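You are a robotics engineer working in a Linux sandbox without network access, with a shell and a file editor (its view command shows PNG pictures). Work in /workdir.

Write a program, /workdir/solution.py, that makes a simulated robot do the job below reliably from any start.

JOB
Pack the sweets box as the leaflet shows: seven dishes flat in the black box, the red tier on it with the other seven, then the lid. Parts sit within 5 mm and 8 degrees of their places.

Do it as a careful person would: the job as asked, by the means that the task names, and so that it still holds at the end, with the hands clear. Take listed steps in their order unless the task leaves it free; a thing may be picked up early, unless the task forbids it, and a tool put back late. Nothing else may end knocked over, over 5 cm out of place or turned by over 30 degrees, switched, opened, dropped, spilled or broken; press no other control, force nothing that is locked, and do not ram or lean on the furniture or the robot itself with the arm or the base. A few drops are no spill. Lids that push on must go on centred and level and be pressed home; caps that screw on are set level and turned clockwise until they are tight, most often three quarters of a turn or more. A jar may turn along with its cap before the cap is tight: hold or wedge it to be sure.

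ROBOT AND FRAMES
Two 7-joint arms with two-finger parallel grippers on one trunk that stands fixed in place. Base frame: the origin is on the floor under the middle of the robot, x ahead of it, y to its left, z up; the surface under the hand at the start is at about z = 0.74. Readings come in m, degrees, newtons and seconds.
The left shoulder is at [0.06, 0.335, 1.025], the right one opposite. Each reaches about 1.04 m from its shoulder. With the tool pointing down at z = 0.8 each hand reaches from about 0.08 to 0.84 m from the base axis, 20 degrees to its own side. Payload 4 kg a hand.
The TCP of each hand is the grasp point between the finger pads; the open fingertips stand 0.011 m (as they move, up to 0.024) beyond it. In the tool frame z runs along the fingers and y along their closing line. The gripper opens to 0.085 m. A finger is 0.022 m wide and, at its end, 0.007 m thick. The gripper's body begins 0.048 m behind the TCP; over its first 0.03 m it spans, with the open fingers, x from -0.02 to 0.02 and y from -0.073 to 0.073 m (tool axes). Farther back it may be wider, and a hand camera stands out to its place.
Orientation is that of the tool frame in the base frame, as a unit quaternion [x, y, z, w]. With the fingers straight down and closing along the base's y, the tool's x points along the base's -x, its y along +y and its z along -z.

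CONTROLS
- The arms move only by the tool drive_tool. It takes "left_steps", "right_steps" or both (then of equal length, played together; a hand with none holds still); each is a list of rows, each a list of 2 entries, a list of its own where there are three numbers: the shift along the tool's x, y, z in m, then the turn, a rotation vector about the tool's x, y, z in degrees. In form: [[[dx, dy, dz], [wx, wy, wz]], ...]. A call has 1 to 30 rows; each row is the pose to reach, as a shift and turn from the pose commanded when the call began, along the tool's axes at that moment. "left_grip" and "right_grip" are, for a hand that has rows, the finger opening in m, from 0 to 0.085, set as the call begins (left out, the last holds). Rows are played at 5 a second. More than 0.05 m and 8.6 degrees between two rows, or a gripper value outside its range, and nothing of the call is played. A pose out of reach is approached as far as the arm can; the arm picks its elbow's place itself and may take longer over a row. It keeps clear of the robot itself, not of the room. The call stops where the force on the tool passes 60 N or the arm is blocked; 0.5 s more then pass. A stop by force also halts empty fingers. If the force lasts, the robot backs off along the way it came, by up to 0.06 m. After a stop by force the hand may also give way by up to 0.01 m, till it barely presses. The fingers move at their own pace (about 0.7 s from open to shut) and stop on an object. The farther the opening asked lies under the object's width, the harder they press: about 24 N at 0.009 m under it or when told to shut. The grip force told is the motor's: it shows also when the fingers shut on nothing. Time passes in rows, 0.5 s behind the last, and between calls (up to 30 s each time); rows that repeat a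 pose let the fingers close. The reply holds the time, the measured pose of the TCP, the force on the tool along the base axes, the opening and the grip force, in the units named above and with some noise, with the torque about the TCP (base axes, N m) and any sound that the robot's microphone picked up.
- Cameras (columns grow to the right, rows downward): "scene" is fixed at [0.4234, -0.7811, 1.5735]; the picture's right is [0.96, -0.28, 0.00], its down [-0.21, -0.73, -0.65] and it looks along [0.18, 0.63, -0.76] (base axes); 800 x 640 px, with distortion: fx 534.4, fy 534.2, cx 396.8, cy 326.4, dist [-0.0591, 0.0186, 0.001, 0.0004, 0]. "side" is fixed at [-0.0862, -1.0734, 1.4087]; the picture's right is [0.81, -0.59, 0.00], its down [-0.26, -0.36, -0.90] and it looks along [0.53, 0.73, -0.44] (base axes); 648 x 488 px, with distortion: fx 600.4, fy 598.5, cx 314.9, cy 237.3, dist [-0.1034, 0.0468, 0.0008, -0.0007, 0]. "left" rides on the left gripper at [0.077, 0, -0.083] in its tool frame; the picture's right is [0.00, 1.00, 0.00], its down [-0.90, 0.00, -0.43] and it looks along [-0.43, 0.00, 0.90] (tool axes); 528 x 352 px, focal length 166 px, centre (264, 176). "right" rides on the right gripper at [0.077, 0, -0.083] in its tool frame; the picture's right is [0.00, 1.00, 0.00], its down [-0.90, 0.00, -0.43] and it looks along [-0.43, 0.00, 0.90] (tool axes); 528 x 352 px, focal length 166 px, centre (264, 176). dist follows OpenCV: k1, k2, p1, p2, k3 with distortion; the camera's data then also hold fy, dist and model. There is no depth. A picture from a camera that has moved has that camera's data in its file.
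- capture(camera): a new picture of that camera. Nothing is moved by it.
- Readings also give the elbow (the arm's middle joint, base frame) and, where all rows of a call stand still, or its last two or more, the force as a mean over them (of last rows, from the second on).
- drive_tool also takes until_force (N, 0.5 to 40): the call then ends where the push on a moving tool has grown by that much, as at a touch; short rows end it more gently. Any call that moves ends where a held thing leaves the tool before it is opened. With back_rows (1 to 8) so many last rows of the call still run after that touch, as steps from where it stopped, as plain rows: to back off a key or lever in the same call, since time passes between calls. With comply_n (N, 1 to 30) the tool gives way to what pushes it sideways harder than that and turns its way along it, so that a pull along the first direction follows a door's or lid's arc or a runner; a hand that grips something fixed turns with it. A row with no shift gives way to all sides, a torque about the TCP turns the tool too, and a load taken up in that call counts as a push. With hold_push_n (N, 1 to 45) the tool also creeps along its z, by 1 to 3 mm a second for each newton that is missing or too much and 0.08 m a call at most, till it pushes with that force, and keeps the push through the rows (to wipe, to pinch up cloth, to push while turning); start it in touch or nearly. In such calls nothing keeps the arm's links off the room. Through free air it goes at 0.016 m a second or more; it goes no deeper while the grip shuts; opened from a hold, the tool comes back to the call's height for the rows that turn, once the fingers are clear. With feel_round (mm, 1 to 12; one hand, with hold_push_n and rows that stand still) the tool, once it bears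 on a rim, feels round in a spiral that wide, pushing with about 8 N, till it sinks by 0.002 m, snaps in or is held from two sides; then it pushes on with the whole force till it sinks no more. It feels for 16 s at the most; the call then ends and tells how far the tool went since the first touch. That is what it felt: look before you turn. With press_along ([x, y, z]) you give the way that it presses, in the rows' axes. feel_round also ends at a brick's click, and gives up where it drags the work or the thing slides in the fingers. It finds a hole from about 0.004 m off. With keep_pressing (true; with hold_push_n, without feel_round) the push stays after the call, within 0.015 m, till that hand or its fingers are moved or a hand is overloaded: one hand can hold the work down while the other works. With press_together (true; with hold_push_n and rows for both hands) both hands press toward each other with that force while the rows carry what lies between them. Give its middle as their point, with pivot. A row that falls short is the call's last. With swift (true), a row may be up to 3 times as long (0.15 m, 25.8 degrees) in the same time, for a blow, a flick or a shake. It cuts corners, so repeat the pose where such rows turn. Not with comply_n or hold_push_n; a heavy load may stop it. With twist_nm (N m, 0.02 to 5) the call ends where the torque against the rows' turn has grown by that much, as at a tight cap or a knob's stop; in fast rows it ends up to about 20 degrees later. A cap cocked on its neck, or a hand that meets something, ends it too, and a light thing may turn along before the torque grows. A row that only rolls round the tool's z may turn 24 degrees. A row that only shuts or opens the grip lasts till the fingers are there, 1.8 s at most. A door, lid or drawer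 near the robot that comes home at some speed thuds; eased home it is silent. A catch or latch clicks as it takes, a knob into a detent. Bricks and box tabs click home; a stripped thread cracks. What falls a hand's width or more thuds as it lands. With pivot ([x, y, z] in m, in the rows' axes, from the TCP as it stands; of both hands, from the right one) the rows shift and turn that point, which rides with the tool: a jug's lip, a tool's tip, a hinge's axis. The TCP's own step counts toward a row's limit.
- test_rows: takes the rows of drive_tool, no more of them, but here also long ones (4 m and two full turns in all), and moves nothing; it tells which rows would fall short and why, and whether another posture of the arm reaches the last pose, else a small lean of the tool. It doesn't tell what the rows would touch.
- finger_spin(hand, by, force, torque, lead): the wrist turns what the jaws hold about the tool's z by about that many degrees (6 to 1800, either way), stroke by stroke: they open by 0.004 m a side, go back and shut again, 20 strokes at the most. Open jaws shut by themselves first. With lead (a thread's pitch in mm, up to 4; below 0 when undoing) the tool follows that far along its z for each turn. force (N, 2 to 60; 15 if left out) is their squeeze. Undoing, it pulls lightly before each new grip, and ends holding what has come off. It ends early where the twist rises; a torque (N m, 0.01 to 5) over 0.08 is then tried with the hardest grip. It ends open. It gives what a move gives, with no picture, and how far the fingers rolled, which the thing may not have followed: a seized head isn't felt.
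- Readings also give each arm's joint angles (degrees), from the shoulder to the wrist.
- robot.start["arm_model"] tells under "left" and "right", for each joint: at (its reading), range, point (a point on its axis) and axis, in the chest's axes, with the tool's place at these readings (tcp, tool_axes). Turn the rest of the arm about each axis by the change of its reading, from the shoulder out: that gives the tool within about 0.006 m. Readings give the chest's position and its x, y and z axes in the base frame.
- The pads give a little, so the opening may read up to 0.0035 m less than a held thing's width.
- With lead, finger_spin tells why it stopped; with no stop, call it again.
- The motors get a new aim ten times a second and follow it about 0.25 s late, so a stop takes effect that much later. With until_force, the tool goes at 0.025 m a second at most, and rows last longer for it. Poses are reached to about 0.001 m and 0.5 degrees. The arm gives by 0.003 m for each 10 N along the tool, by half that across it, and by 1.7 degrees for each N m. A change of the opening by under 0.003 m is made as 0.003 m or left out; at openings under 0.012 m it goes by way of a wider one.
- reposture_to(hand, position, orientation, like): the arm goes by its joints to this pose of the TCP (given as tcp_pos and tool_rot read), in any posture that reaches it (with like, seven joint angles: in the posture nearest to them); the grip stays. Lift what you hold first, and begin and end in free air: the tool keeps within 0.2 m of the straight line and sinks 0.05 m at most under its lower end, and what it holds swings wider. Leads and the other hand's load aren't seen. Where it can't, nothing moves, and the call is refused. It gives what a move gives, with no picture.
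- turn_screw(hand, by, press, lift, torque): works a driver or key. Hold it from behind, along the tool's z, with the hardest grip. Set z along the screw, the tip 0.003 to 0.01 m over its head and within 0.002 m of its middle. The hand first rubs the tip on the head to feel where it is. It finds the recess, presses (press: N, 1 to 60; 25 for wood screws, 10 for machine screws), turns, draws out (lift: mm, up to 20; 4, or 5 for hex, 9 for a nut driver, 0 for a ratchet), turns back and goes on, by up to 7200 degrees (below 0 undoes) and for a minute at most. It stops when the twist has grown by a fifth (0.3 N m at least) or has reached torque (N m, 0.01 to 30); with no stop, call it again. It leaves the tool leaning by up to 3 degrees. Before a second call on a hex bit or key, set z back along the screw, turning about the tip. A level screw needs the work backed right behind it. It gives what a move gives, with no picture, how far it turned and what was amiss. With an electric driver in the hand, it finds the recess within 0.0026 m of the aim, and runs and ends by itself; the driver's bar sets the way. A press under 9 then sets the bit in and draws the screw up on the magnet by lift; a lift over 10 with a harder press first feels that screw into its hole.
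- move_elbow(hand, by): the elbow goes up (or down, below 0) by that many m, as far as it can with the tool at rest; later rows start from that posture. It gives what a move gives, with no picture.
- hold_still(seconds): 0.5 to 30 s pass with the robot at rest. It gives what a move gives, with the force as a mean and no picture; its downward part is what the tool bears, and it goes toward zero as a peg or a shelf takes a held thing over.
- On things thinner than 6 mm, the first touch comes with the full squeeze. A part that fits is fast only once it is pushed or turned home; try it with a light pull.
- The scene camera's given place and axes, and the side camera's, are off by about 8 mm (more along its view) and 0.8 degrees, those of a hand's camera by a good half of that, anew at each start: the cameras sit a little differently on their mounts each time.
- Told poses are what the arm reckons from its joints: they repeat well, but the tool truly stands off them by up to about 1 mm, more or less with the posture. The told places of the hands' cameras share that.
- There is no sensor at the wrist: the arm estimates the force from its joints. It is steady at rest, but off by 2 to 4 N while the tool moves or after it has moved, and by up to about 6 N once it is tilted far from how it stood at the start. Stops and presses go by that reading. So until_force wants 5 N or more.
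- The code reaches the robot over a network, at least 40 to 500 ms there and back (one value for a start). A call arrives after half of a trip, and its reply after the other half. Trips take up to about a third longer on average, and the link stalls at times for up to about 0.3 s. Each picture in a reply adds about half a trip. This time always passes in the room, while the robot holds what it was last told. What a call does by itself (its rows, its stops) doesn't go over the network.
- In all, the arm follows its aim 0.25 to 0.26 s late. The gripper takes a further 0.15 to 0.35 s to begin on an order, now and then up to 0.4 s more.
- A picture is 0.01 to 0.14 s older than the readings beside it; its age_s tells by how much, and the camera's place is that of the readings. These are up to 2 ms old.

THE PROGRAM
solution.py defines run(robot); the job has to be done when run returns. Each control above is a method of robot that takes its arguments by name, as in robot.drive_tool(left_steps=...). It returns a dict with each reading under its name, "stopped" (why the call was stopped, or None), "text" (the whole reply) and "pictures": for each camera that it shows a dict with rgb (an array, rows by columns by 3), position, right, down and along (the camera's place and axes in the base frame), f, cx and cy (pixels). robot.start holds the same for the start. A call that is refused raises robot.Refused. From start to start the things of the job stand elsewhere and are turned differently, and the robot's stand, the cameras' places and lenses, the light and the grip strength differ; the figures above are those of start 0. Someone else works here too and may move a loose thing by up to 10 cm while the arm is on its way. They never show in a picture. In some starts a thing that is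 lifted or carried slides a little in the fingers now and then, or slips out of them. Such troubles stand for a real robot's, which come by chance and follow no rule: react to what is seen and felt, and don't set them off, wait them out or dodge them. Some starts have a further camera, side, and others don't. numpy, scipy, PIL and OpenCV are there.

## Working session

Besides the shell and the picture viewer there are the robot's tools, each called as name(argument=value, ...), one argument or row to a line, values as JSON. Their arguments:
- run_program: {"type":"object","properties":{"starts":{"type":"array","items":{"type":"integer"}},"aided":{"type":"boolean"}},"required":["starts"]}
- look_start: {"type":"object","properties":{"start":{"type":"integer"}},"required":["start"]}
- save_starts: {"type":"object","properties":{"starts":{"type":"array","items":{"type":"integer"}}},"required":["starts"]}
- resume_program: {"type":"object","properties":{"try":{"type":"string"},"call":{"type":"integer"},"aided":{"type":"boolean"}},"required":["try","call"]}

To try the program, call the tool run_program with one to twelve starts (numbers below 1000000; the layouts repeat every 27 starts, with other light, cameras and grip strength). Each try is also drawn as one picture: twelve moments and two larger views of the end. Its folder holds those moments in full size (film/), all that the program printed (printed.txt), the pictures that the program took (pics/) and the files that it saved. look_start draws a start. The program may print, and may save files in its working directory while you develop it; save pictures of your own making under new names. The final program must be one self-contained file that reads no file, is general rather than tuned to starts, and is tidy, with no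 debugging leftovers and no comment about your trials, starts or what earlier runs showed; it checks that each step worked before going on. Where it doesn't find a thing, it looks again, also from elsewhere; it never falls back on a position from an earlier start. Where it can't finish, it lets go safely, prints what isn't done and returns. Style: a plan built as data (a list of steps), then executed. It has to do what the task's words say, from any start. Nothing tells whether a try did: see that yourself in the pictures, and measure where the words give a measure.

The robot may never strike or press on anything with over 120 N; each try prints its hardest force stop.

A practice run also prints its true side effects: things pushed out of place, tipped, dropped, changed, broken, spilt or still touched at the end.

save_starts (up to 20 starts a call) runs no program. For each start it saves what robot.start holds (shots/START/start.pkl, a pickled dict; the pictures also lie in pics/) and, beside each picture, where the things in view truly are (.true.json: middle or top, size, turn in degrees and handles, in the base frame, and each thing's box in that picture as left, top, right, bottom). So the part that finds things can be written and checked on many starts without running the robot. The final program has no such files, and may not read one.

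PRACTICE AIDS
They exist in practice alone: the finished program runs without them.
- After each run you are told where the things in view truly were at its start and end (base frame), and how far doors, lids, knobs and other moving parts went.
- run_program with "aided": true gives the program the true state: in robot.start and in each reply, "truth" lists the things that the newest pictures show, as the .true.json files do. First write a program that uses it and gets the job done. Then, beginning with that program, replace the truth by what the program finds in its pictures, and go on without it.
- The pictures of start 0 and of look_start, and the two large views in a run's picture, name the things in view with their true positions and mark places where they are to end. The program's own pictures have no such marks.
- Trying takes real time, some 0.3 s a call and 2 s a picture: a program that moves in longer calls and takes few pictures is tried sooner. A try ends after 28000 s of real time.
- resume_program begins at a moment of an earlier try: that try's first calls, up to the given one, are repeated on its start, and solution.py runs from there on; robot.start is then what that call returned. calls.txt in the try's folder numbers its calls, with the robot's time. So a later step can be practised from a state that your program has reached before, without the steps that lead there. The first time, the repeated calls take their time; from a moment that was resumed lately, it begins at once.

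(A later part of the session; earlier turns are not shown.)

```bash
cd /workdir && cat dev/p2_vision.py
```

```text
# ---------------------------------------------------------------- seeing

HUES = {"red": 4, "green": 115, "blue": 214, "yellow": 45, "purple": 272, "teal": 176, "pink": 348, "orange": 26,
        "tier": 3, "lid": 3, "gold": 45}
OPPONENT = np.array([[1 / 3, 1 / 3, 1 / 3], [2 / 3, -1 / 3, -1 / 3], [0, 0.577, -0.577]], np.float32)
PROFILE_STEP = 0.5


def ramp(value, low, high):
    return np.clip((value - low) / (high - low), 0, 1)


@dataclass(eq=False)
class Mount:
    """How a hand camera truly sits, against where it is told to be."""
    pose: np.ndarray = field(default_factory=lambda: np.eye(4))
    known: bool = False


class View:
    """A hand camera's picture, as brightness (the table has 1) and two colour channels."""

    def __init__(self, picture, mount, tool, opening):
        rgb = picture["rgb"].astype(np.float32)
        high, low = rgb.max(2), rgb.min(2)
        grey = (high - low < 0.25 * high) & (low > 70)
        white = np.median(rgb[grey], 0) if grey.sum() > 2000 else np.full(3, 160, np.float32)
        self.image = (rgb / white) @ OPPONENT.T
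        u, _, vt = np.linalg.svd(np.column_stack([picture["right"], picture["down"], picture["along"]]))
        self.told = frame(picture["position"], u @ vt)
        self.focal, self.centre = picture["f"], np.array([picture["cx"], picture["cy"]]) - 0.5
        self.mount, self.slack = mount, np.zeros(6)
        self.tool, self.fingers = tool, gripper_solids(opening)

    def moved(self, tool):
        """This view as it would be from another tool pose, to tell what could be seen from there."""
        view = copy.copy(self)
        view.tool, view.told = tool, tool @ inverse(self.tool) @ self.told
        return view

    @property
    def pose(self):
        return nudged(self.told @ self.mount.pose, self.slack)

    @property
    def middle(self):
        """The point of the table round which the picture shows most."""
        return (self.hit(self.centre, TABLE) + self.pose[:3, 3]) / 2

    def project(self, points):
        """Pixels and depths of points."""
        local = apply(inverse(self.pose), points)
        depth = np.maximum(local[..., 2], 1e-3)
        return self.focal * local[..., :2] / depth[..., None] + self.centre, depth

    def hit(self, pixel, z):
        """The point at this height that a pixel shows."""
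        pose = self.pose
        ray = pose[:3, :3] @ np.r_[(pixel - self.centre) / self.focal, 1]
        return pose[:3, 3] + ray * (z - pose[2, 3]) / ray[2]

    def shows(self, points, others=(), border=4):
        """Which points lie in the picture, hidden neither by the gripper nor by the other solids."""
        pixels, depth = self.project(points)
        seen = (depth > 0.02) & np.all((pixels > border) & (pixels < np.array(self.image.shape[1::-1]) - 1 - border), 1)
        eye = self.pose[:3, 3]
        gripper = [(self.tool @ pose, solid) for pose, solid in self.fingers]
        for solids, margin in ((gripper, 0.002 if self.mount.known else 0.006), (others, 0.0005)):
            for pose, solid in solids:
                back = inverse(pose)
                seen[seen] = ~solid.blocks(apply(back, eye), apply(back, points[seen]), margin)
        return seen

    def sample(self, pixels):
        pixels = pixels.astype(np.float32)
        return cv2.remap(self.image, pixels[..., 0], pixels[..., 1], cv2.INTER_CUBIC, borderMode=cv2.BORDER_REPLICATE)


def likeness(colour, pixels, tolerance=26):
    """From 0 to 1, how well the pixels could show a surface of that colour."""
    light, chroma = pixels[..., 0], np.hypot(pixels[..., 1], pixels[..., 2])
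    if colour == "box":
        return ramp(light, 0.95, 0.65) * ramp(chroma, 0.16, 0.08)
    if colour == "white":
        return ramp(light, 0.6, 0.9) * ramp(chroma, 0.14, 0.07)
    hue = np.degrees(np.arctan2(pixels[..., 2], pixels[..., 1]))
    return ramp(np.abs(wrap(hue - HUES[colour])), tolerance, 0.46 * tolerance) * ramp(chroma, 0.03, 0.1)


def edge_sense(colour, edge, facing, change):
    """From 0 to 1, whether the picture changes the way it does at this edge of a part.

    change holds the three channels of the unit change toward the part's surface; facing tells where the edge's
    upright face is turned to the camera.
    """
    brighter = change[0]
    if colour == "box":
        sense = -brighter if edge == BOTTOM else np.where(facing, brighter, -brighter if edge == OUTER else 1)
    else:
        sense = -brighter if edge == BOTTOM else brighter
        if colour != "white":
            hue = np.float32(np.radians(HUES[colour]))
            sense = np.maximum(sense, change[1] * np.cos(hue) + change[2] * np.sin(hue))
    return ramp(sense, -0.05, 0.25)


def strength(size):
    return size ** 2 / (size ** 2 + 0.035 ** 2)


class Evidence:
    """The edges that one picture shows near the visible model points of a part."""

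    def __init__(self, view, part, others, reach):
        shape, pose, camera = part.shape, part.pose, view.pose
        points = apply(pose, shape.points)
        rays = unit(camera[:3, 3] - points)
        sides, up = shape.sides @ pose[:3, :3].T, pose[:3, 2]
        slant = np.sum(rays * sides, 1)
        pixels, depth = view.project(points)
        across = unit(np.cross(shape.tangents @ pose[:3, :3].T, rays))
        across *= np.sign(np.sum(across * np.where((shape.edges == BOTTOM)[:, None], up, -sides), 1))[:, None]
        local = across @ camera[:3, :3]
        normals = unit(local[:, :2])
        gains = across * (view.focal / depth / np.maximum(np.linalg.norm(local[:, :2], axis=1), 1e-6))[:, None]
        wall = np.abs(gains @ up) * (shape.top - shape.points[:, 2].min())
        clear = np.where(slant > 0, wall > 3, shape.edges != BOTTOM) | (shape.edges == INNER) | (shape.edges == KNOB)
        black_on_black = (part.name == "box") & (shape.edges == OUTER) & (slant > 0)
        keep = np.flatnonzero(clear & ~black_on_black & (rays @ up > 0.2))
        lifted = points[keep] + 0.002 * rays[keep] + 0.001 * (sides[keep] + up)
        keep = keep[view.shows(lifted, others)]
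        self.view, self.part, self.index = view, part, keep
        self.pixels, self.normals, self.gains, self.facing = pixels[keep], normals[keep], gains[keep], slant[keep] > 0
        self.steps = np.arange(-reach, reach + 1e-6, PROFILE_STEP)
        self.peaks = np.zeros((3, len(keep), len(self.steps)))
        if len(keep):
            self.find_peaks()

    def find_peaks(self):
        """Along each point's normal: where the colour changes fastest, how like the edge sought, and the contrast."""
        pad = 5
        steps = self.steps[0] + PROFILE_STEP * np.arange(-pad, len(self.steps) + pad)
        line = self.pixels[:, None] + steps[None, :, None] * self.normals[:, None]
        aside = self.normals[:, None, ::-1] * [1, -1]
        colours = sum(self.view.sample(line + k * aside) for k in (-1.2, 0, 1.2)) / 3

        def ahead(by):
            return colours[:, pad - 1 + by:colours.shape[1] - pad + 1 + by]

        slope = (ahead(1) - ahead(-1)) * 0.4 + (ahead(2) - ahead(-2)) * 0.3
        size, fit = np.linalg.norm(slope, axis=-1) + 1e-6, np.zeros(slope.shape[:2])
        name, edges = self.part.name, self.part.shape.edges[self.index]
        for edge in np.unique(edges):
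            rows = edges == edge
            colour = "gold" if (name, edge) == ("lid", KNOB) else name
            fit[rows] = (edge_sense(colour, edge, self.facing[rows, None], np.moveaxis(slope[rows], -1, 0) / size[rows])
                         * (0.2 + 0.8 * likeness(colour, ahead(3)[rows])))
        before, here, after = size[:, :-2], size[:, 1:-1], size[:, 2:]
        top = (here >= before) & (here > after)
        exact = 0.5 * (before - after) / np.minimum(before - 2 * here + after, -1e-9)
        self.peaks[0] = self.steps + PROFILE_STEP * np.clip(exact, -0.5, 0.5)
        self.peaks[1] = top * fit[:, 1:-1] * strength(here)
        inside, outside = ahead(3)[:, 1:-1, 0], ahead(-3)[:, 1:-1, 0]
        self.peaks[2] = (inside - outside) / (np.abs(inside + outside) + 0.02)

    def points(self):
        return apply(self.part.pose, self.part.shape.points[self.index])

    def match(self, width):
        """For each point: how far (pixels) the likeliest edge lies from it now, the match's weight and its contrast."""
        moved = np.sum((self.view.project(self.points())[0] - self.pixels) * self.normals, 1)
        misses = self.peaks[0] - moved[:, None]
        weights = self.peaks[1] * np.exp(-0.5 * (misses / width) ** 2)
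        best = weights.argmax(1)[:, None]
        return [np.take_along_axis(table, best, 1)[:, 0] for table in (misses, weights, self.peaks[2])]

    def jacobian(self, pivot):
        """Pixels along the normals for a shift of the part and for its turn about the pivot."""
        return np.hstack([self.gains, np.cross(self.points() - pivot, self.gains)])

    def rate(self, trials, width):
        """The summed edge strength that the points would meet after each trial step of the part."""
        spread = np.exp(-0.5 * ((self.steps[:, None] - self.steps) / width) ** 2)
        table = np.pad((self.peaks[1][:, :, None] * spread).max(1), ((0, 0), (1, 1))).astype(np.float32)
        moved = trials.astype(np.float32) @ self.jacobian(self.part.pose[:3, 3]).T.astype(np.float32)
        cells = np.clip(np.rint((moved - self.steps[0]) / PROFILE_STEP + 1), 0, table.shape[1] - 1).astype(np.int32)
        return table[np.arange(len(table)), cells].sum(1)


def obstacles(parts, but=None):
    return [solid for part in parts if part is not but and part.pose is not None for solid in part.solids()]


def spread(shift, height, lean, yaw):
    """How far a pose may be off along and about the base axes: a matrix of standard deviations, from mm and degrees."""
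    return np.diag(np.r_[np.array([shift, shift, height]) / 1000, np.radians([lean, lean, yaw])])


def spread_about(pivot, origin, shifts, turns):
    """The same for a pose at the origin that is off along and about the axes of another frame."""
    rot = pivot[:3, :3]
    lever = np.cross(rot.T, origin - pivot[:3, 3]).T
    return np.block([[rot, lever], [0 * rot, rot]]) * np.r_[np.array(shifts) / 1000, np.radians(turns)]


RESTING, ARM_SLACK, MOUNT_SPREAD = spread(50, 0.4, 0.1, 50), spread(0.6, 0.4, 0.08, 0.06), spread(6, 12, 0.7, 0.7)
EDGE_NOISE, BLEED = np.array([0.7, 0.7, 1.5, 0.9]), 0.5
DRAWS = np.random.default_rng(0).standard_normal((12000, 6))


def difference(pose, reference):
    return np.r_[pose[:3, 3] - reference[:3, 3], rotvec(pose[:3, :3] @ reference[:3, :3].T)]


def search(views, part, others, shift, angle):
    """Slide and turn the part on its support, within these bounds, to where its edges meet the most edges."""
    for _ in range(2):
        step = max(shift / 9, 0.0004)
        shifts = np.arange(-shift, shift + 1e-9, step)
        angles = np.radians(angle) * np.linspace(-1, 1, 2 * int(min(10, 1 + np.radians(angle) * part.shape.radius / step)) + 1)
        trials = np.zeros((len(shifts) ** 2 * len(angles), 6))
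        trials[:, [0, 1, 5]] = list(itertools.product(shifts, shifts, angles))
        rates = -1e-3 * np.linalg.norm(trials, axis=1)
        for view in views:
            scale = view.focal / max(view.project(part.pose[:3, 3] + UP * part.shape.top)[1], 0.08)
            reach = min(40.0, np.ceil(3 + scale * (1.4 * shift + np.radians(angle) * part.shape.radius)))
            evidence = Evidence(view, part, others, reach)
            if len(evidence.index):
                rates = rates + evidence.rate(trials, max(0.7, 0.6 * step * scale))
        part.pose = nudged(part.pose, trials[rates.argmax()])
        shift, angle = min(shift, 2.5 * step), min(angle, max(2.0, angle / 3))
        if shift < 0.002:
            break


def explore(views, part, others, expected, prior):
    """Try poses all over the prior's spread, then ever nearer to the best of them."""
    for scale in (1, 0.4, 0.15):
        trials = scale * DRAWS @ prior.T
        rates = -0.3 * np.sum(np.linalg.solve(prior, (difference(part.pose, expected) + trials).T) ** 2, 0)
        for view in views:
            evidence = Evidence(view, part, others, np.ceil(3 + 24 * scale))
            if len(evidence.index):
                rates += evidence.rate(trials, 0.6 + scale)
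        part.pose = nudged(part.pose, trials[rates.argmax()])


def adjust(views, priors, parts, mounts=(), widths=(1.5, 0.8)):
    """Least-squares fit of poses to the pictures' edges; returns each fitted part's fit.

    priors maps each part to be fitted to (expected pose, its spread); the other parts only hide edges.
    The mounts given are fitted too, and so is the width by which bright faces bleed into dark ones.
    """
    blocks = [*priors, *mounts, *(views if len(views) > 1 else [])]
    column = {block: slice(6 * k, 6 * k + 6) for k, block in enumerate(blocks)}
    size, last = 6 * len(blocks) + 1, slice(-1, None)
    for width in widths:
        found = [Evidence(view, part, obstacles(parts, part), 2 + 2 * np.ceil(width))
                 for view in views for part in priors]
        found = [evidence for evidence in found if len(evidence.index)]
        for _ in range(4):
            normal, pull = np.zeros((size, size)), np.zeros(size)
            normal[-1, -1] = BLEED ** -2
            for block in blocks:
                if block in priors:
                    off, root = difference(block.pose, priors[block][0]), priors[block][1]
                elif block in mounts:
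                    off, root = difference(block.pose, np.eye(4)), MOUNT_SPREAD
                else:
                    off, root = block.slack, ARM_SLACK
                normal[column[block], column[block]] = firmness = np.linalg.inv(root @ root.T)
                pull[column[block]] = -firmness @ off
            for evidence in found:
                misses, weights, contrasts = evidence.match(width)
                view = evidence.view
                by_camera = -evidence.jacobian(view.pose[:3, 3])
                terms = [(evidence.part, evidence.jacobian(evidence.part.pose[:3, 3])), (view, by_camera),
                         (view.mount, by_camera @ np.kron(np.eye(2), view.told[:3, :3]))]
                terms = [(column[block], jacobian) for block, jacobian in terms if block in column]
                terms.append((last, contrasts[:, None]))
                for rows, first in terms:
                    weighted = first.T * weights / EDGE_NOISE[evidence.part.shape.edges[evidence.index]] ** 2
                    pull[rows] += weighted @ misses
                    for columns, second in terms:
                        normal[rows, columns] += weighted @ second
            step = np.linalg.solve(normal, pull)
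            for block in blocks:
                if isinstance(block, View):
                    block.slack = block.slack + step[column[block]]
                else:
                    block.pose = nudged(block.pose, step[column[block]])
    sigmas = np.sqrt(np.diag(np.linalg.inv(normal)))
    return {part: Fit(sum(evidence.match(1.0)[1].sum() for evidence in found if evidence.part is part),
                      sum(len(evidence.index) for evidence in found if evidence.part is part), sigmas[column[part]])
            for part in priors}


@dataclass
class Fit:
    weight: float
    count: int
    sigmas: np.ndarray

    @property
    def share(self):
        return self.weight / max(self.count, 25)

    @property
    def sharp(self):
        """Whether the edges run enough ways to fix the part's place."""
        return self.sigmas[:2].max() < 0.0008


class Overhead:
    """A picture laid onto a level plane, with how its colours change in each direction."""
    CELL, TURNS, MARGIN = 0.002, 24, 68

    def __init__(self, view, around, within, z):
        self.cells = int(2 * within / self.CELL)
        self.corner = np.asarray(around[:2]) - within
        steps = self.CELL * np.arange(-self.MARGIN, self.cells + self.MARGIN)
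        x, y = np.meshgrid(self.corner[0] + steps, self.corner[1] + steps, indexing="ij")
        points = np.dstack([x, y, np.full_like(x, z)])
        self.image = view.sample(np.clip(view.project(points)[0], -10, 2000))
        coarse = points[2::4, 2::4]
        shown = view.shows(coarse.reshape(-1, 3)).reshape(coarse.shape[:2]).astype(np.float32)
        self.shown = cv2.resize(shown, x.shape)
        to_camera = (view.pose[:3, 3] - points)[..., :2].astype(np.float32)
        slopes = [cv2.Sobel(self.image, cv2.CV_32F, dx, 1 - dx, scale=1 / 8) for dx in (0, 1)]
        steepest = sum(np.einsum("ijk,ijk->ij", slope, slope) for slope in slopes) + 1e-9
        self.directions = []
        for angle in np.arange(self.TURNS) * 2 * np.pi / self.TURNS:
            side = np.array([np.cos(angle), np.sin(angle)], np.float32)
            slope = -side[0] * slopes[0] - side[1] * slopes[1]
            size = np.sqrt(np.einsum("ijk,ijk->ij", slope, slope)) + 1e-6
            sharp = strength(size) * (size ** 2 / steepest) ** 2 * self.shown
            self.directions.append((side, to_camera @ side > 0, cv2.split(slope / size[..., None]), sharp))

    def responses(self, colour, edge):
        """For each direction of an edge's upright face: how much each cell looks like that edge."""
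        like, unseen = 0.15 + 0.85 * likeness(colour, self.image), 0.2 * (1 - self.shown)
        maps = []
        for side, facing, change, sharp in self.directions:
            response = edge_sense(colour, edge, facing, change) * slid(like, side) * sharp
            maps.append((response * facing if edge == BOTTOM else response) + unseen)
        return maps

    def borders(self, colour):
        """For each outward direction: how much each cell looks like the border of a patch of that colour."""
        like, maps = likeness(colour, self.image, 19), []
        if colour == "pink":
            like *= ramp(np.hypot(self.image[..., 1], self.image[..., 2]) / (np.abs(self.image[..., 0]) + 0.01), 0.55, 0.38)
        for side, facing, change, sharp in self.directions:
            inside = slid(like, 1.3 * side)
            gain = inside - slid(like, -1.5 * side)
            sense = edge_sense(colour, OUTER, facing, change) * ramp(gain, -0.2, -0.03)
            sense = np.maximum(sense, 0.6 if colour == "white" else ramp(gain, 0.2, 0.6))
            maps.append(sense * ramp(inside, 0.1, 0.8) * sharp)
        return maps


def slid(image, by):
    return cv2.warpAffine(image, np.float32([[1, 0, by[1]], [0, 1, by[0]]]), image.shape)


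def propose(overhead, shape, base, count):
    """The likeliest poses of a level part that stands at the base height; overhead(z) gives the picture at a height."""
    rims = {"box": [OUTER], "tier": [OUTER], "lid": [OUTER]}.get(shape.name, [OUTER, INNER])
    plane = overhead(base + shape.top)
    maps = dict.fromkeys(rims, plane.responses(shape.name, OUTER))
    if shape.name in PLACES:
        maps[BOTTOM] = overhead(base + shape.points[:, 2].min()).responses(shape.name, BOTTOM)
    chosen = np.flatnonzero(np.isin(shape.edges, list(maps)))
    chosen = chosen[::max(1, len(chosen) // 50)]
    best, best_yaw = np.zeros((2, plane.cells, plane.cells), np.float32)
    for yaw in np.arange(0, shape.period, min(6, np.degrees(0.004 / shape.radius))):
        rot = rot_z(yaw)
        cells = np.rint(shape.points[chosen] @ rot.T / plane.CELL).astype(int) + plane.MARGIN
        sides = shape.sides[chosen] @ rot.T
        turns = np.rint(np.arctan2(sides[:, 1], sides[:, 0]) / (2 * np.pi) * plane.TURNS).astype(int) % plane.TURNS
        total = np.zeros_like(best)
        for edge, direction, (i, j, _) in zip(shape.edges[chosen], turns, cells):
            total += maps[edge][direction][i:i + plane.cells, j:j + plane.cells]
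        best_yaw[total > best] = yaw
        np.maximum(best, total, out=best)
    poses = []
    while len(poses) < count and best.max() > 0.26 * len(chosen):
        i, j = np.unravel_index(best.argmax(), best.shape)
        poses.append(flat(*(plane.corner + plane.CELL * np.array([i, j])), base, best_yaw[i, j]))
        best[max(0, i - 6):i + 7, max(0, j - 6):j + 7] = 0
    return poses
```

```bash
cd /workdir && cat dev/p2z_fallen.py dev/p3_arm.py
```

```text
# ---------------------------------------------------------------- seeing a part that lies anyhow

class Outlines:
    """How well the outline of a part would meet the edges in one picture, for any number of poses at once."""

    def __init__(self, view, shape, around):
        self.plane, self.shape = Overhead(view, around, 0.2, around[2]), shape
        self.eye, self.z = view.pose[:3, 3], around[2]
        self.responses, self.softened = self.plane.borders(shape.name), {}

    def maps(self, blur):
        """The edge maps with each edge spread over so many cells; patterns, with edges every way, count less."""
        if blur not in self.softened:
            disc = cv2.getStructuringElement(cv2.MORPH_ELLIPSE, (2 * int(blur) + 1,) * 2)
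            maps = np.array([cv2.GaussianBlur(cv2.dilate(response, disc), (0, 0), 0.3 + 0.5 * blur)
                             for response in self.responses], np.float32)
            self.softened[blur] = maps * (1 - 0.15 * min(blur, 5) * np.sqrt(maps).mean(0) ** 2)
        return self.softened[blur]

    def wires(self, poses):
        """The edges that show against their background: the pose's number and both ends, the part on their left."""
        wires, body = self.shape.wires, self.shape.solids[0]
        eyes = np.einsum("nji,nj->ni", poses[:, :3, :3], self.eye - poses[:, :3, 3]).astype(np.float32)
        left, right = (eyes @ wires[:, k].T > np.sum(wires[:, k] * wires[:, 0], 1) for k in (2, 3))
        which, wire = np.nonzero(left != right)
        ends, eyes = wires[wire, :2], eyes[which]
        ends[right[which, wire]] = ends[right[which, wire], ::-1]
        middles = (ends[:, 0] + ends[:, 1]) / 2
        behind = np.flatnonzero((middles[:, 2] > self.shape.top + 0.001) & (eyes[:, 2] < self.shape.top))
        rays = eyes[behind] - middles[behind]
        crossings = middles[behind] + rays * (self.shape.top - middles[behind, 2:]) / rays[:, 2:]
        shown = np.delete(np.arange(len(which)), behind[body.plan_depth(crossings) > 0])
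        placed = poses[:, :3].astype(np.float32)[which[shown]]
        return which[shown], ends[shown] @ placed[:, :, :3].transpose(0, 2, 1) + placed[:, None, :, 3]

    def rate(self, poses, blur):
        """For each pose, the length of its outline that meets edges and the length that is in view."""
        maps, (which, ends) = self.maps(blur), self.wires(poses)
        rays = ends - np.float32(self.eye)
        cells = (rays[..., :2] * (np.float32((self.z - self.eye[2]) / Overhead.CELL) / np.minimum(rays[..., 2:], -0.02))
                 + np.float32((self.eye[:2] - self.plane.corner) / Overhead.CELL + Overhead.MARGIN + 0.5))
        along = cells[:, 1] - cells[:, 0]
        turns = np.rint(np.arctan2(-along[:, 0], along[:, 1]) * Overhead.TURNS / (2 * np.pi)).astype(int)
        shares = np.linspace(0.12, 0.88, 3 if blur > 1 else 8, dtype=np.float32)[:, None, None]
        rows, columns = np.clip(cells[:, 0] + shares * along, 0, maps.shape[1] - 1).astype(int).transpose(2, 0, 1)
        lengths = np.linalg.norm(np.cross(unit(rays[:, 0]), rays[:, 1]), axis=1)
        return np.array([np.bincount(which, lengths * values.mean(0), len(poses))
                         for values in (maps[turns, rows, columns], self.plane.shown[rows, columns])])


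class Relief:
    """The heights of the table and of the solids on it, round a point."""
    CELL, CELLS = 0.002, 420

    def __init__(self, solids, around):
        self.corner = around[:2] - self.CELL * self.CELLS / 2
        self.heights = np.full((self.CELLS, self.CELLS), TABLE, np.float32)
        for corners in sorted((apply(pose, solid.corners) for pose, solid in solids), key=lambda points: points[:, 2].max()):
            cells = np.int32((corners[:, :2] - self.corner) / self.CELL)
            cv2.fillConvexPoly(self.heights, cv2.convexHull(cells), float(corners[:, 2].max()))

    def at(self, x, y):
        columns, rows = (np.clip((along - start) / self.CELL, 0, self.CELLS - 1).astype(int)
                         for along, start in zip((x, y), self.corner))
        return self.heights[rows, columns]


def leaders(merits, spots, count):
    """The numbers of the best trials, with a share for each patch of the table that looks promising."""
    order = np.argsort(-merits)[:10 * count]
    patches, ranks = np.floor(spots[order] / 0.04) @ [1, 1000], np.zeros(len(order))
    for patch in np.unique(patches):
        ranks[patches == patch] = np.arange(np.sum(patches == patch))
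    return order[np.argsort(-merits[order] / (1 + 6 * ranks / count))[:count]]


def locate(views, shape, others, around, within):
    """The pose, however tilted, at which a part's outline fits the pictures best, and the share that meets edges.

    Poses are drawn all over the area, resting on what is there. The best of them, and the same ones turned
    over, are then improved in ever finer random steps.
    """
    rng, sights = np.random.default_rng(1), [Outlines(view, shape, around) for view in views]
    middle, ground = UP * shape.top / 2, Relief(others, around)
    skin = np.float32(np.vstack([solid.skin(0.03) for solid in shape.solids]) - middle).T

    def posed(centres, rots):
        poses = np.tile(np.eye(4), (len(rots), 1, 1))
        poses[:, :3, :3], poses[:, :3, 3] = rots, centres - rots @ middle
        return poses

    def merits(centres, rots, blur):
        met, length = sum(sight.rate(posed(centres, rots), blur) for sight in sights)
        return met * (met / (length + 0.05)) ** 1.7 * (centres[:, 2] > ground.at(*centres.T[:2]) + 0.008)

    def drawn(spots):
        tilts = rng.uniform(0, np.pi if shape.dish else 1.0, len(spots))
        rots = Rotation.from_euler("zxz", np.insert(rng.uniform(0, 2 * np.pi, (len(spots), 2)), 1, tilts, 1)).as_matrix()
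        x, y, z = (np.float32(rots) @ skin).transpose(1, 0, 2)
        return np.column_stack([spots, np.sort(ground.at(x + spots[:, :1], y + spots[:, 1:]) - z)[:, -2]]), rots

    def improved(centres, rots, steps, blur, keep):
        centres = (centres[:, None] + steps[..., :3]).reshape(-1, 3)
        rots = np.repeat(rots, steps.shape[1], 0) @ Rotation.from_rotvec(steps[..., 3:].reshape(-1, 3)).as_matrix()
        centres[:, 2] = np.maximum(centres[:, 2], TABLE - 0.001 - (rots[:, 2] @ skin).min(1))
        table = merits(centres, rots, blur).reshape(len(steps), -1)
        lines = np.argsort(-table.max(1))[:keep]
        best = lines * steps.shape[1] + table.argmax(1)[lines]
        return centres[best], rots[best]

    spots = around[:2] + rng.uniform(-within, within, (80000, 2))
    for blur, keep in ((6, 3000), (4, 1500), (3, 700)):
        centres, rots = drawn(spots)
        best = leaders(merits(centres, rots, blur), spots, keep)
        spots = centres[rng.choice(best, len(spots)), :2] + rng.normal(0, 0.0015 * blur, spots.shape)
    centres, rots = centres[best], rots[best]
    for number, size in enumerate(np.geomspace(0.005, 0.0003, 28)):
        steps = rng.normal(0, size, (len(rots), 30, 6)) * np.linspace(0, 1.3, 30)[:, None]
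        steps[..., 3:] /= 0.6 * shape.radius
        centres, rots = improved(centres, rots, steps, round(size / 0.002), max(30, int(0.8 * len(rots))))
        if shape.dish and number in (5, 11):
            flips = np.tile(np.pad(circle(np.pi, 120)[:60], ((0, 0), (3, 1))), (len(rots), 1, 1))
            centres, rots = map(np.concatenate, zip((centres, rots), improved(centres, rots, flips, 1, None)))
    poses = posed(centres[:1], rots[:1])
    met, length = sum(sight.rate(poses, 0) for sight in sights)[:, 0]
    return poses[0], met / (length + 0.05)


# ---------------------------------------------------------------- the arms

FLIP = frame([0, 0, 0], np.diag([1.0, -1, -1]))
LONGEST_REACH, WIDEST_ROLL, WIDEST_LEAN = 0.722, 142, 42
PARKING, ELBOW_UP = (0.32, 0.52, 1.05, 0, 0), [-35, 2, 0, 104, 0, 75, 0]


class Trouble(Exception):
    """Something did not go as planned; the step looks again and starts over."""


@contextlib.contextmanager
def attempt(what):
    """Report a trouble that comes up within, and go on."""
    try:
        yield
    except Trouble as trouble:
        print(f"{what}: {trouble}")


def aimed(position, yaw, tilt):
    """A tool pose: the camera's side has this heading, and the fingers lean that way by the tilt."""
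    return frame(position, rot_z(yaw) @ turn([0, -np.radians(tilt), 0])) @ FLIP


def glide(start, goal, spin, shares):
    """Poses between two upright ones, turning about the vertical by the amount nearest to the spin."""
    leans = [rotvec(pose[:3, :3] @ rot_z(-yaw_of(pose))) for pose in (start, goal)]
    spin += wrap(yaw_of(goal) - yaw_of(start) - spin)
    return [frame(start[:3, 3] + share * (goal - start)[:3, 3],
                  turn(leans[0] + share * (leans[1] - leans[0])) @ rot_z(yaw_of(start) + share * spin))
            for share in shares]


class Arm:
    """One arm with its gripper and camera."""

    def __init__(self, robot, name):
        self.robot, self.name, self.mount, self.view = robot, name, Mount(), None
        model = robot.start["arm_model"][name]
        joints = np.array(model["point"])[[1, 3, 5]]
        self.shoulder = robot.start["chest position"] + joints[0] @ np.array(robot.start["chest axes"])
        self.upper, self.fore, self.hand = np.linalg.norm(np.diff([*joints, model["tcp"]], axis=0), axis=1)
        self.side = np.sign(self.shoulder[1])
        self.roll_sign = -np.sign(np.dot(model["axis"][6], model["tool_axes"][2]))
        self.read(robot.start)
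        self.aim, self.missed, self.stuck = self.pose, [], False

    def call(self, control, **arguments):
        try:
            return getattr(self.robot, control)(**arguments)
        except self.robot.Refused as refusal:
            raise Trouble(f"{control} was refused: {refusal}") from refusal

    def read(self, reply):
        rot = Rotation.from_quat(reply[f"{self.name}_tool_rot"]).as_matrix()
        self.pose = frame(reply[f"{self.name}_tcp_pos"], rot)
        self.width = reply[f"{self.name}_width"]
        self.joints = reply[f"{self.name}_joint angles"]
        return reply["stopped"]

    @property
    def awry(self):
        """Whether the arm has left the posture that the planning counts on."""
        return self.stuck or self.joints[5] < 0 or abs(self.joints[4]) > 100

    def look(self):
        picture = self.call("capture", camera=self.name)["pictures"][self.name]
        self.view = View(picture, self.mount, self.pose, self.width)
        return self.view

    def wrist(self, tools):
        """The wrist's place from the shoulder, the arm's heading, and the hand's roll against that heading."""
        wrist = tools[..., :3, 3] - self.hand * tools[..., :3, 2] - self.shoulder
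        bearing = np.degrees(np.arctan2(wrist[..., 1], wrist[..., 0]))
        return wrist, bearing, wrap(yaw_of(tools @ FLIP) - bearing)

    def strain(self, tools):
        """How awkward each tool pose is for this arm with its elbow up; infinite where it is out of reach."""
        wrist, bearing, roll = self.wrist(tools)
        length, level = np.linalg.norm(wrist, axis=-1), np.linalg.norm(wrist[..., :2], axis=-1)
        droop = np.arccos(np.clip((length ** 2 + self.fore ** 2 - self.upper ** 2) / (2 * length * self.fore), -1, 1))
        pitch = np.arctan2(wrist[..., 2], level) - droop
        along = np.sum(wrist[..., :2] * tools[..., :2, 2], -1) / level
        bend = np.degrees(np.arccos(np.clip(np.cos(pitch) * along + np.sin(pitch) * tools[..., 2, 2], -1, 1)))
        able = ((length < LONGEST_REACH) & (level > 0.27) & (np.abs(roll) < WIDEST_ROLL) & (bend > 25) & (bend < 107)
                & (self.side * bearing > -62) & (tools[..., 2, 2] < -np.cos(np.radians(WIDEST_LEAN))))
        for missed in self.missed:
            able &= np.linalg.norm((tools - missed) * [1, 1, 1, 8], axis=(-2, -1)) > 0.25
        strain = (np.maximum(length - 0.66, 0) / 0.045) ** 2 + (roll / 130) ** 4 + (np.maximum(45 - bend, 0) / 15) ** 2
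        return np.where(able, strain, np.inf)

    def station(self, x, y, z, roll, tilt):
        """A tool pose on this arm's own side, its heading counted from the arm's."""
        position = np.array([x, self.side * y, z])
        return aimed(position, heading(position - self.shoulder) + self.side * roll, tilt)

    def play(self, poses, **options):
        """Drive through the poses; returns why the arm stopped, if it did.

        Rows count from the pose last commanded. The aim keeps track of it and is drawn toward the readings.
        """
        for first in range(0, len(poses), 30):
            steps = [inverse(self.aim) @ pose for pose in poses[first:first + 30]]
            rows = [[step[:3, 3].tolist(), np.degrees(rotvec(step[:3, :3])).tolist()] for step in steps]
            stopped = self.read(self.call("drive_tool", **{f"{self.name}_steps": rows}, **options))
            if stopped:
                self.aim = self.pose
                return stopped
            self.aim = self.aim @ frame(rows[-1][0], turn(np.radians(rows[-1][1])))
        self.aim = nudged(self.aim, 0.25 * difference(self.pose, self.aim))
        return None

    def route(self, goal, grasp, pace):
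        """Tool poses to the goal that keep a thing held with this grasp level and the wrist within its range."""
        _, bearing, roll = self.wrist(np.array([self.aim, goal]))
        told = self.roll_sign * self.joints[6]
        spin = bearing[1] + roll[1] - bearing[0] - (told + wrap(roll[0] - told))
        lean = np.degrees(np.linalg.norm(goal[:3, 2] - self.aim[:3, 2]))
        rows = max(np.linalg.norm((goal - self.aim)[:3, 3]) / pace, np.hypot(spin, lean) / 7.5)
        shares = np.linspace(0, 1, int(1.3 * rows) + 3)[1:]
        shares -= 0.3 * np.sin(2 * np.pi * shares) / (2 * np.pi)
        back = inverse(grasp)
        return [pose @ grasp for pose in glide(self.aim @ back, goal @ back, spin, shares)]

    def go(self, goal, grasp=FLIP, pace=0.042, opening=None):
        """Move through free air."""
        options = {} if opening is None else {f"{self.name}_grip": opening}
        stopped = self.play([*self.route(goal, grasp, pace), goal], **options)
        if stopped:
            raise Trouble(f"the {self.name} arm was {stopped}")
        short = difference(goal, self.pose)
        if np.linalg.norm(short[:3]) > 0.008 or np.linalg.norm(short[3:]) > 0.08:
            self.missed += [] if self.awry else [goal]
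            self.stuck = True
            raise Trouble(f"the {self.name} arm fell short")

    def rise(self, z):
        if self.aim[2, 3] < z - 0.002:
            self.go(shifted(self.aim, UP * (z - self.aim[2, 3])), pace=0.025)

    def creep(self, goal, force):
        """Move slowly in a straight line until the push grows by the force; returns whether it did."""
        way = difference(goal, self.aim)
        shares = np.linspace(0, 1, int(np.linalg.norm(way[:3]) / 0.004) + 2)[1:]
        return bool(self.play([nudged(self.aim, share * way) for share in shares], until_force=force))

    def grip(self, opening):
        self.play([self.aim], **{f"{self.name}_grip": opening})

    def holds(self, part):
        return abs(self.width - part.shape.handle) < 0.004

    def park(self):
        """Go aside, into a posture with the elbow up."""
        with attempt("raise the hand"):
            self.rise(TABLE + 0.25)
        goal, self.stuck = self.station(*PARKING), False
        try:
            stopped = self.read(self.call(
                "reposture_to", hand=self.name, position=goal[:3, 3].tolist(),
                orientation=Rotation.from_matrix(goal[:3, :3]).as_quat().tolist(), like=ELBOW_UP))
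            self.aim = self.pose if stopped else goal
        except Trouble:
            self.go(goal)
```

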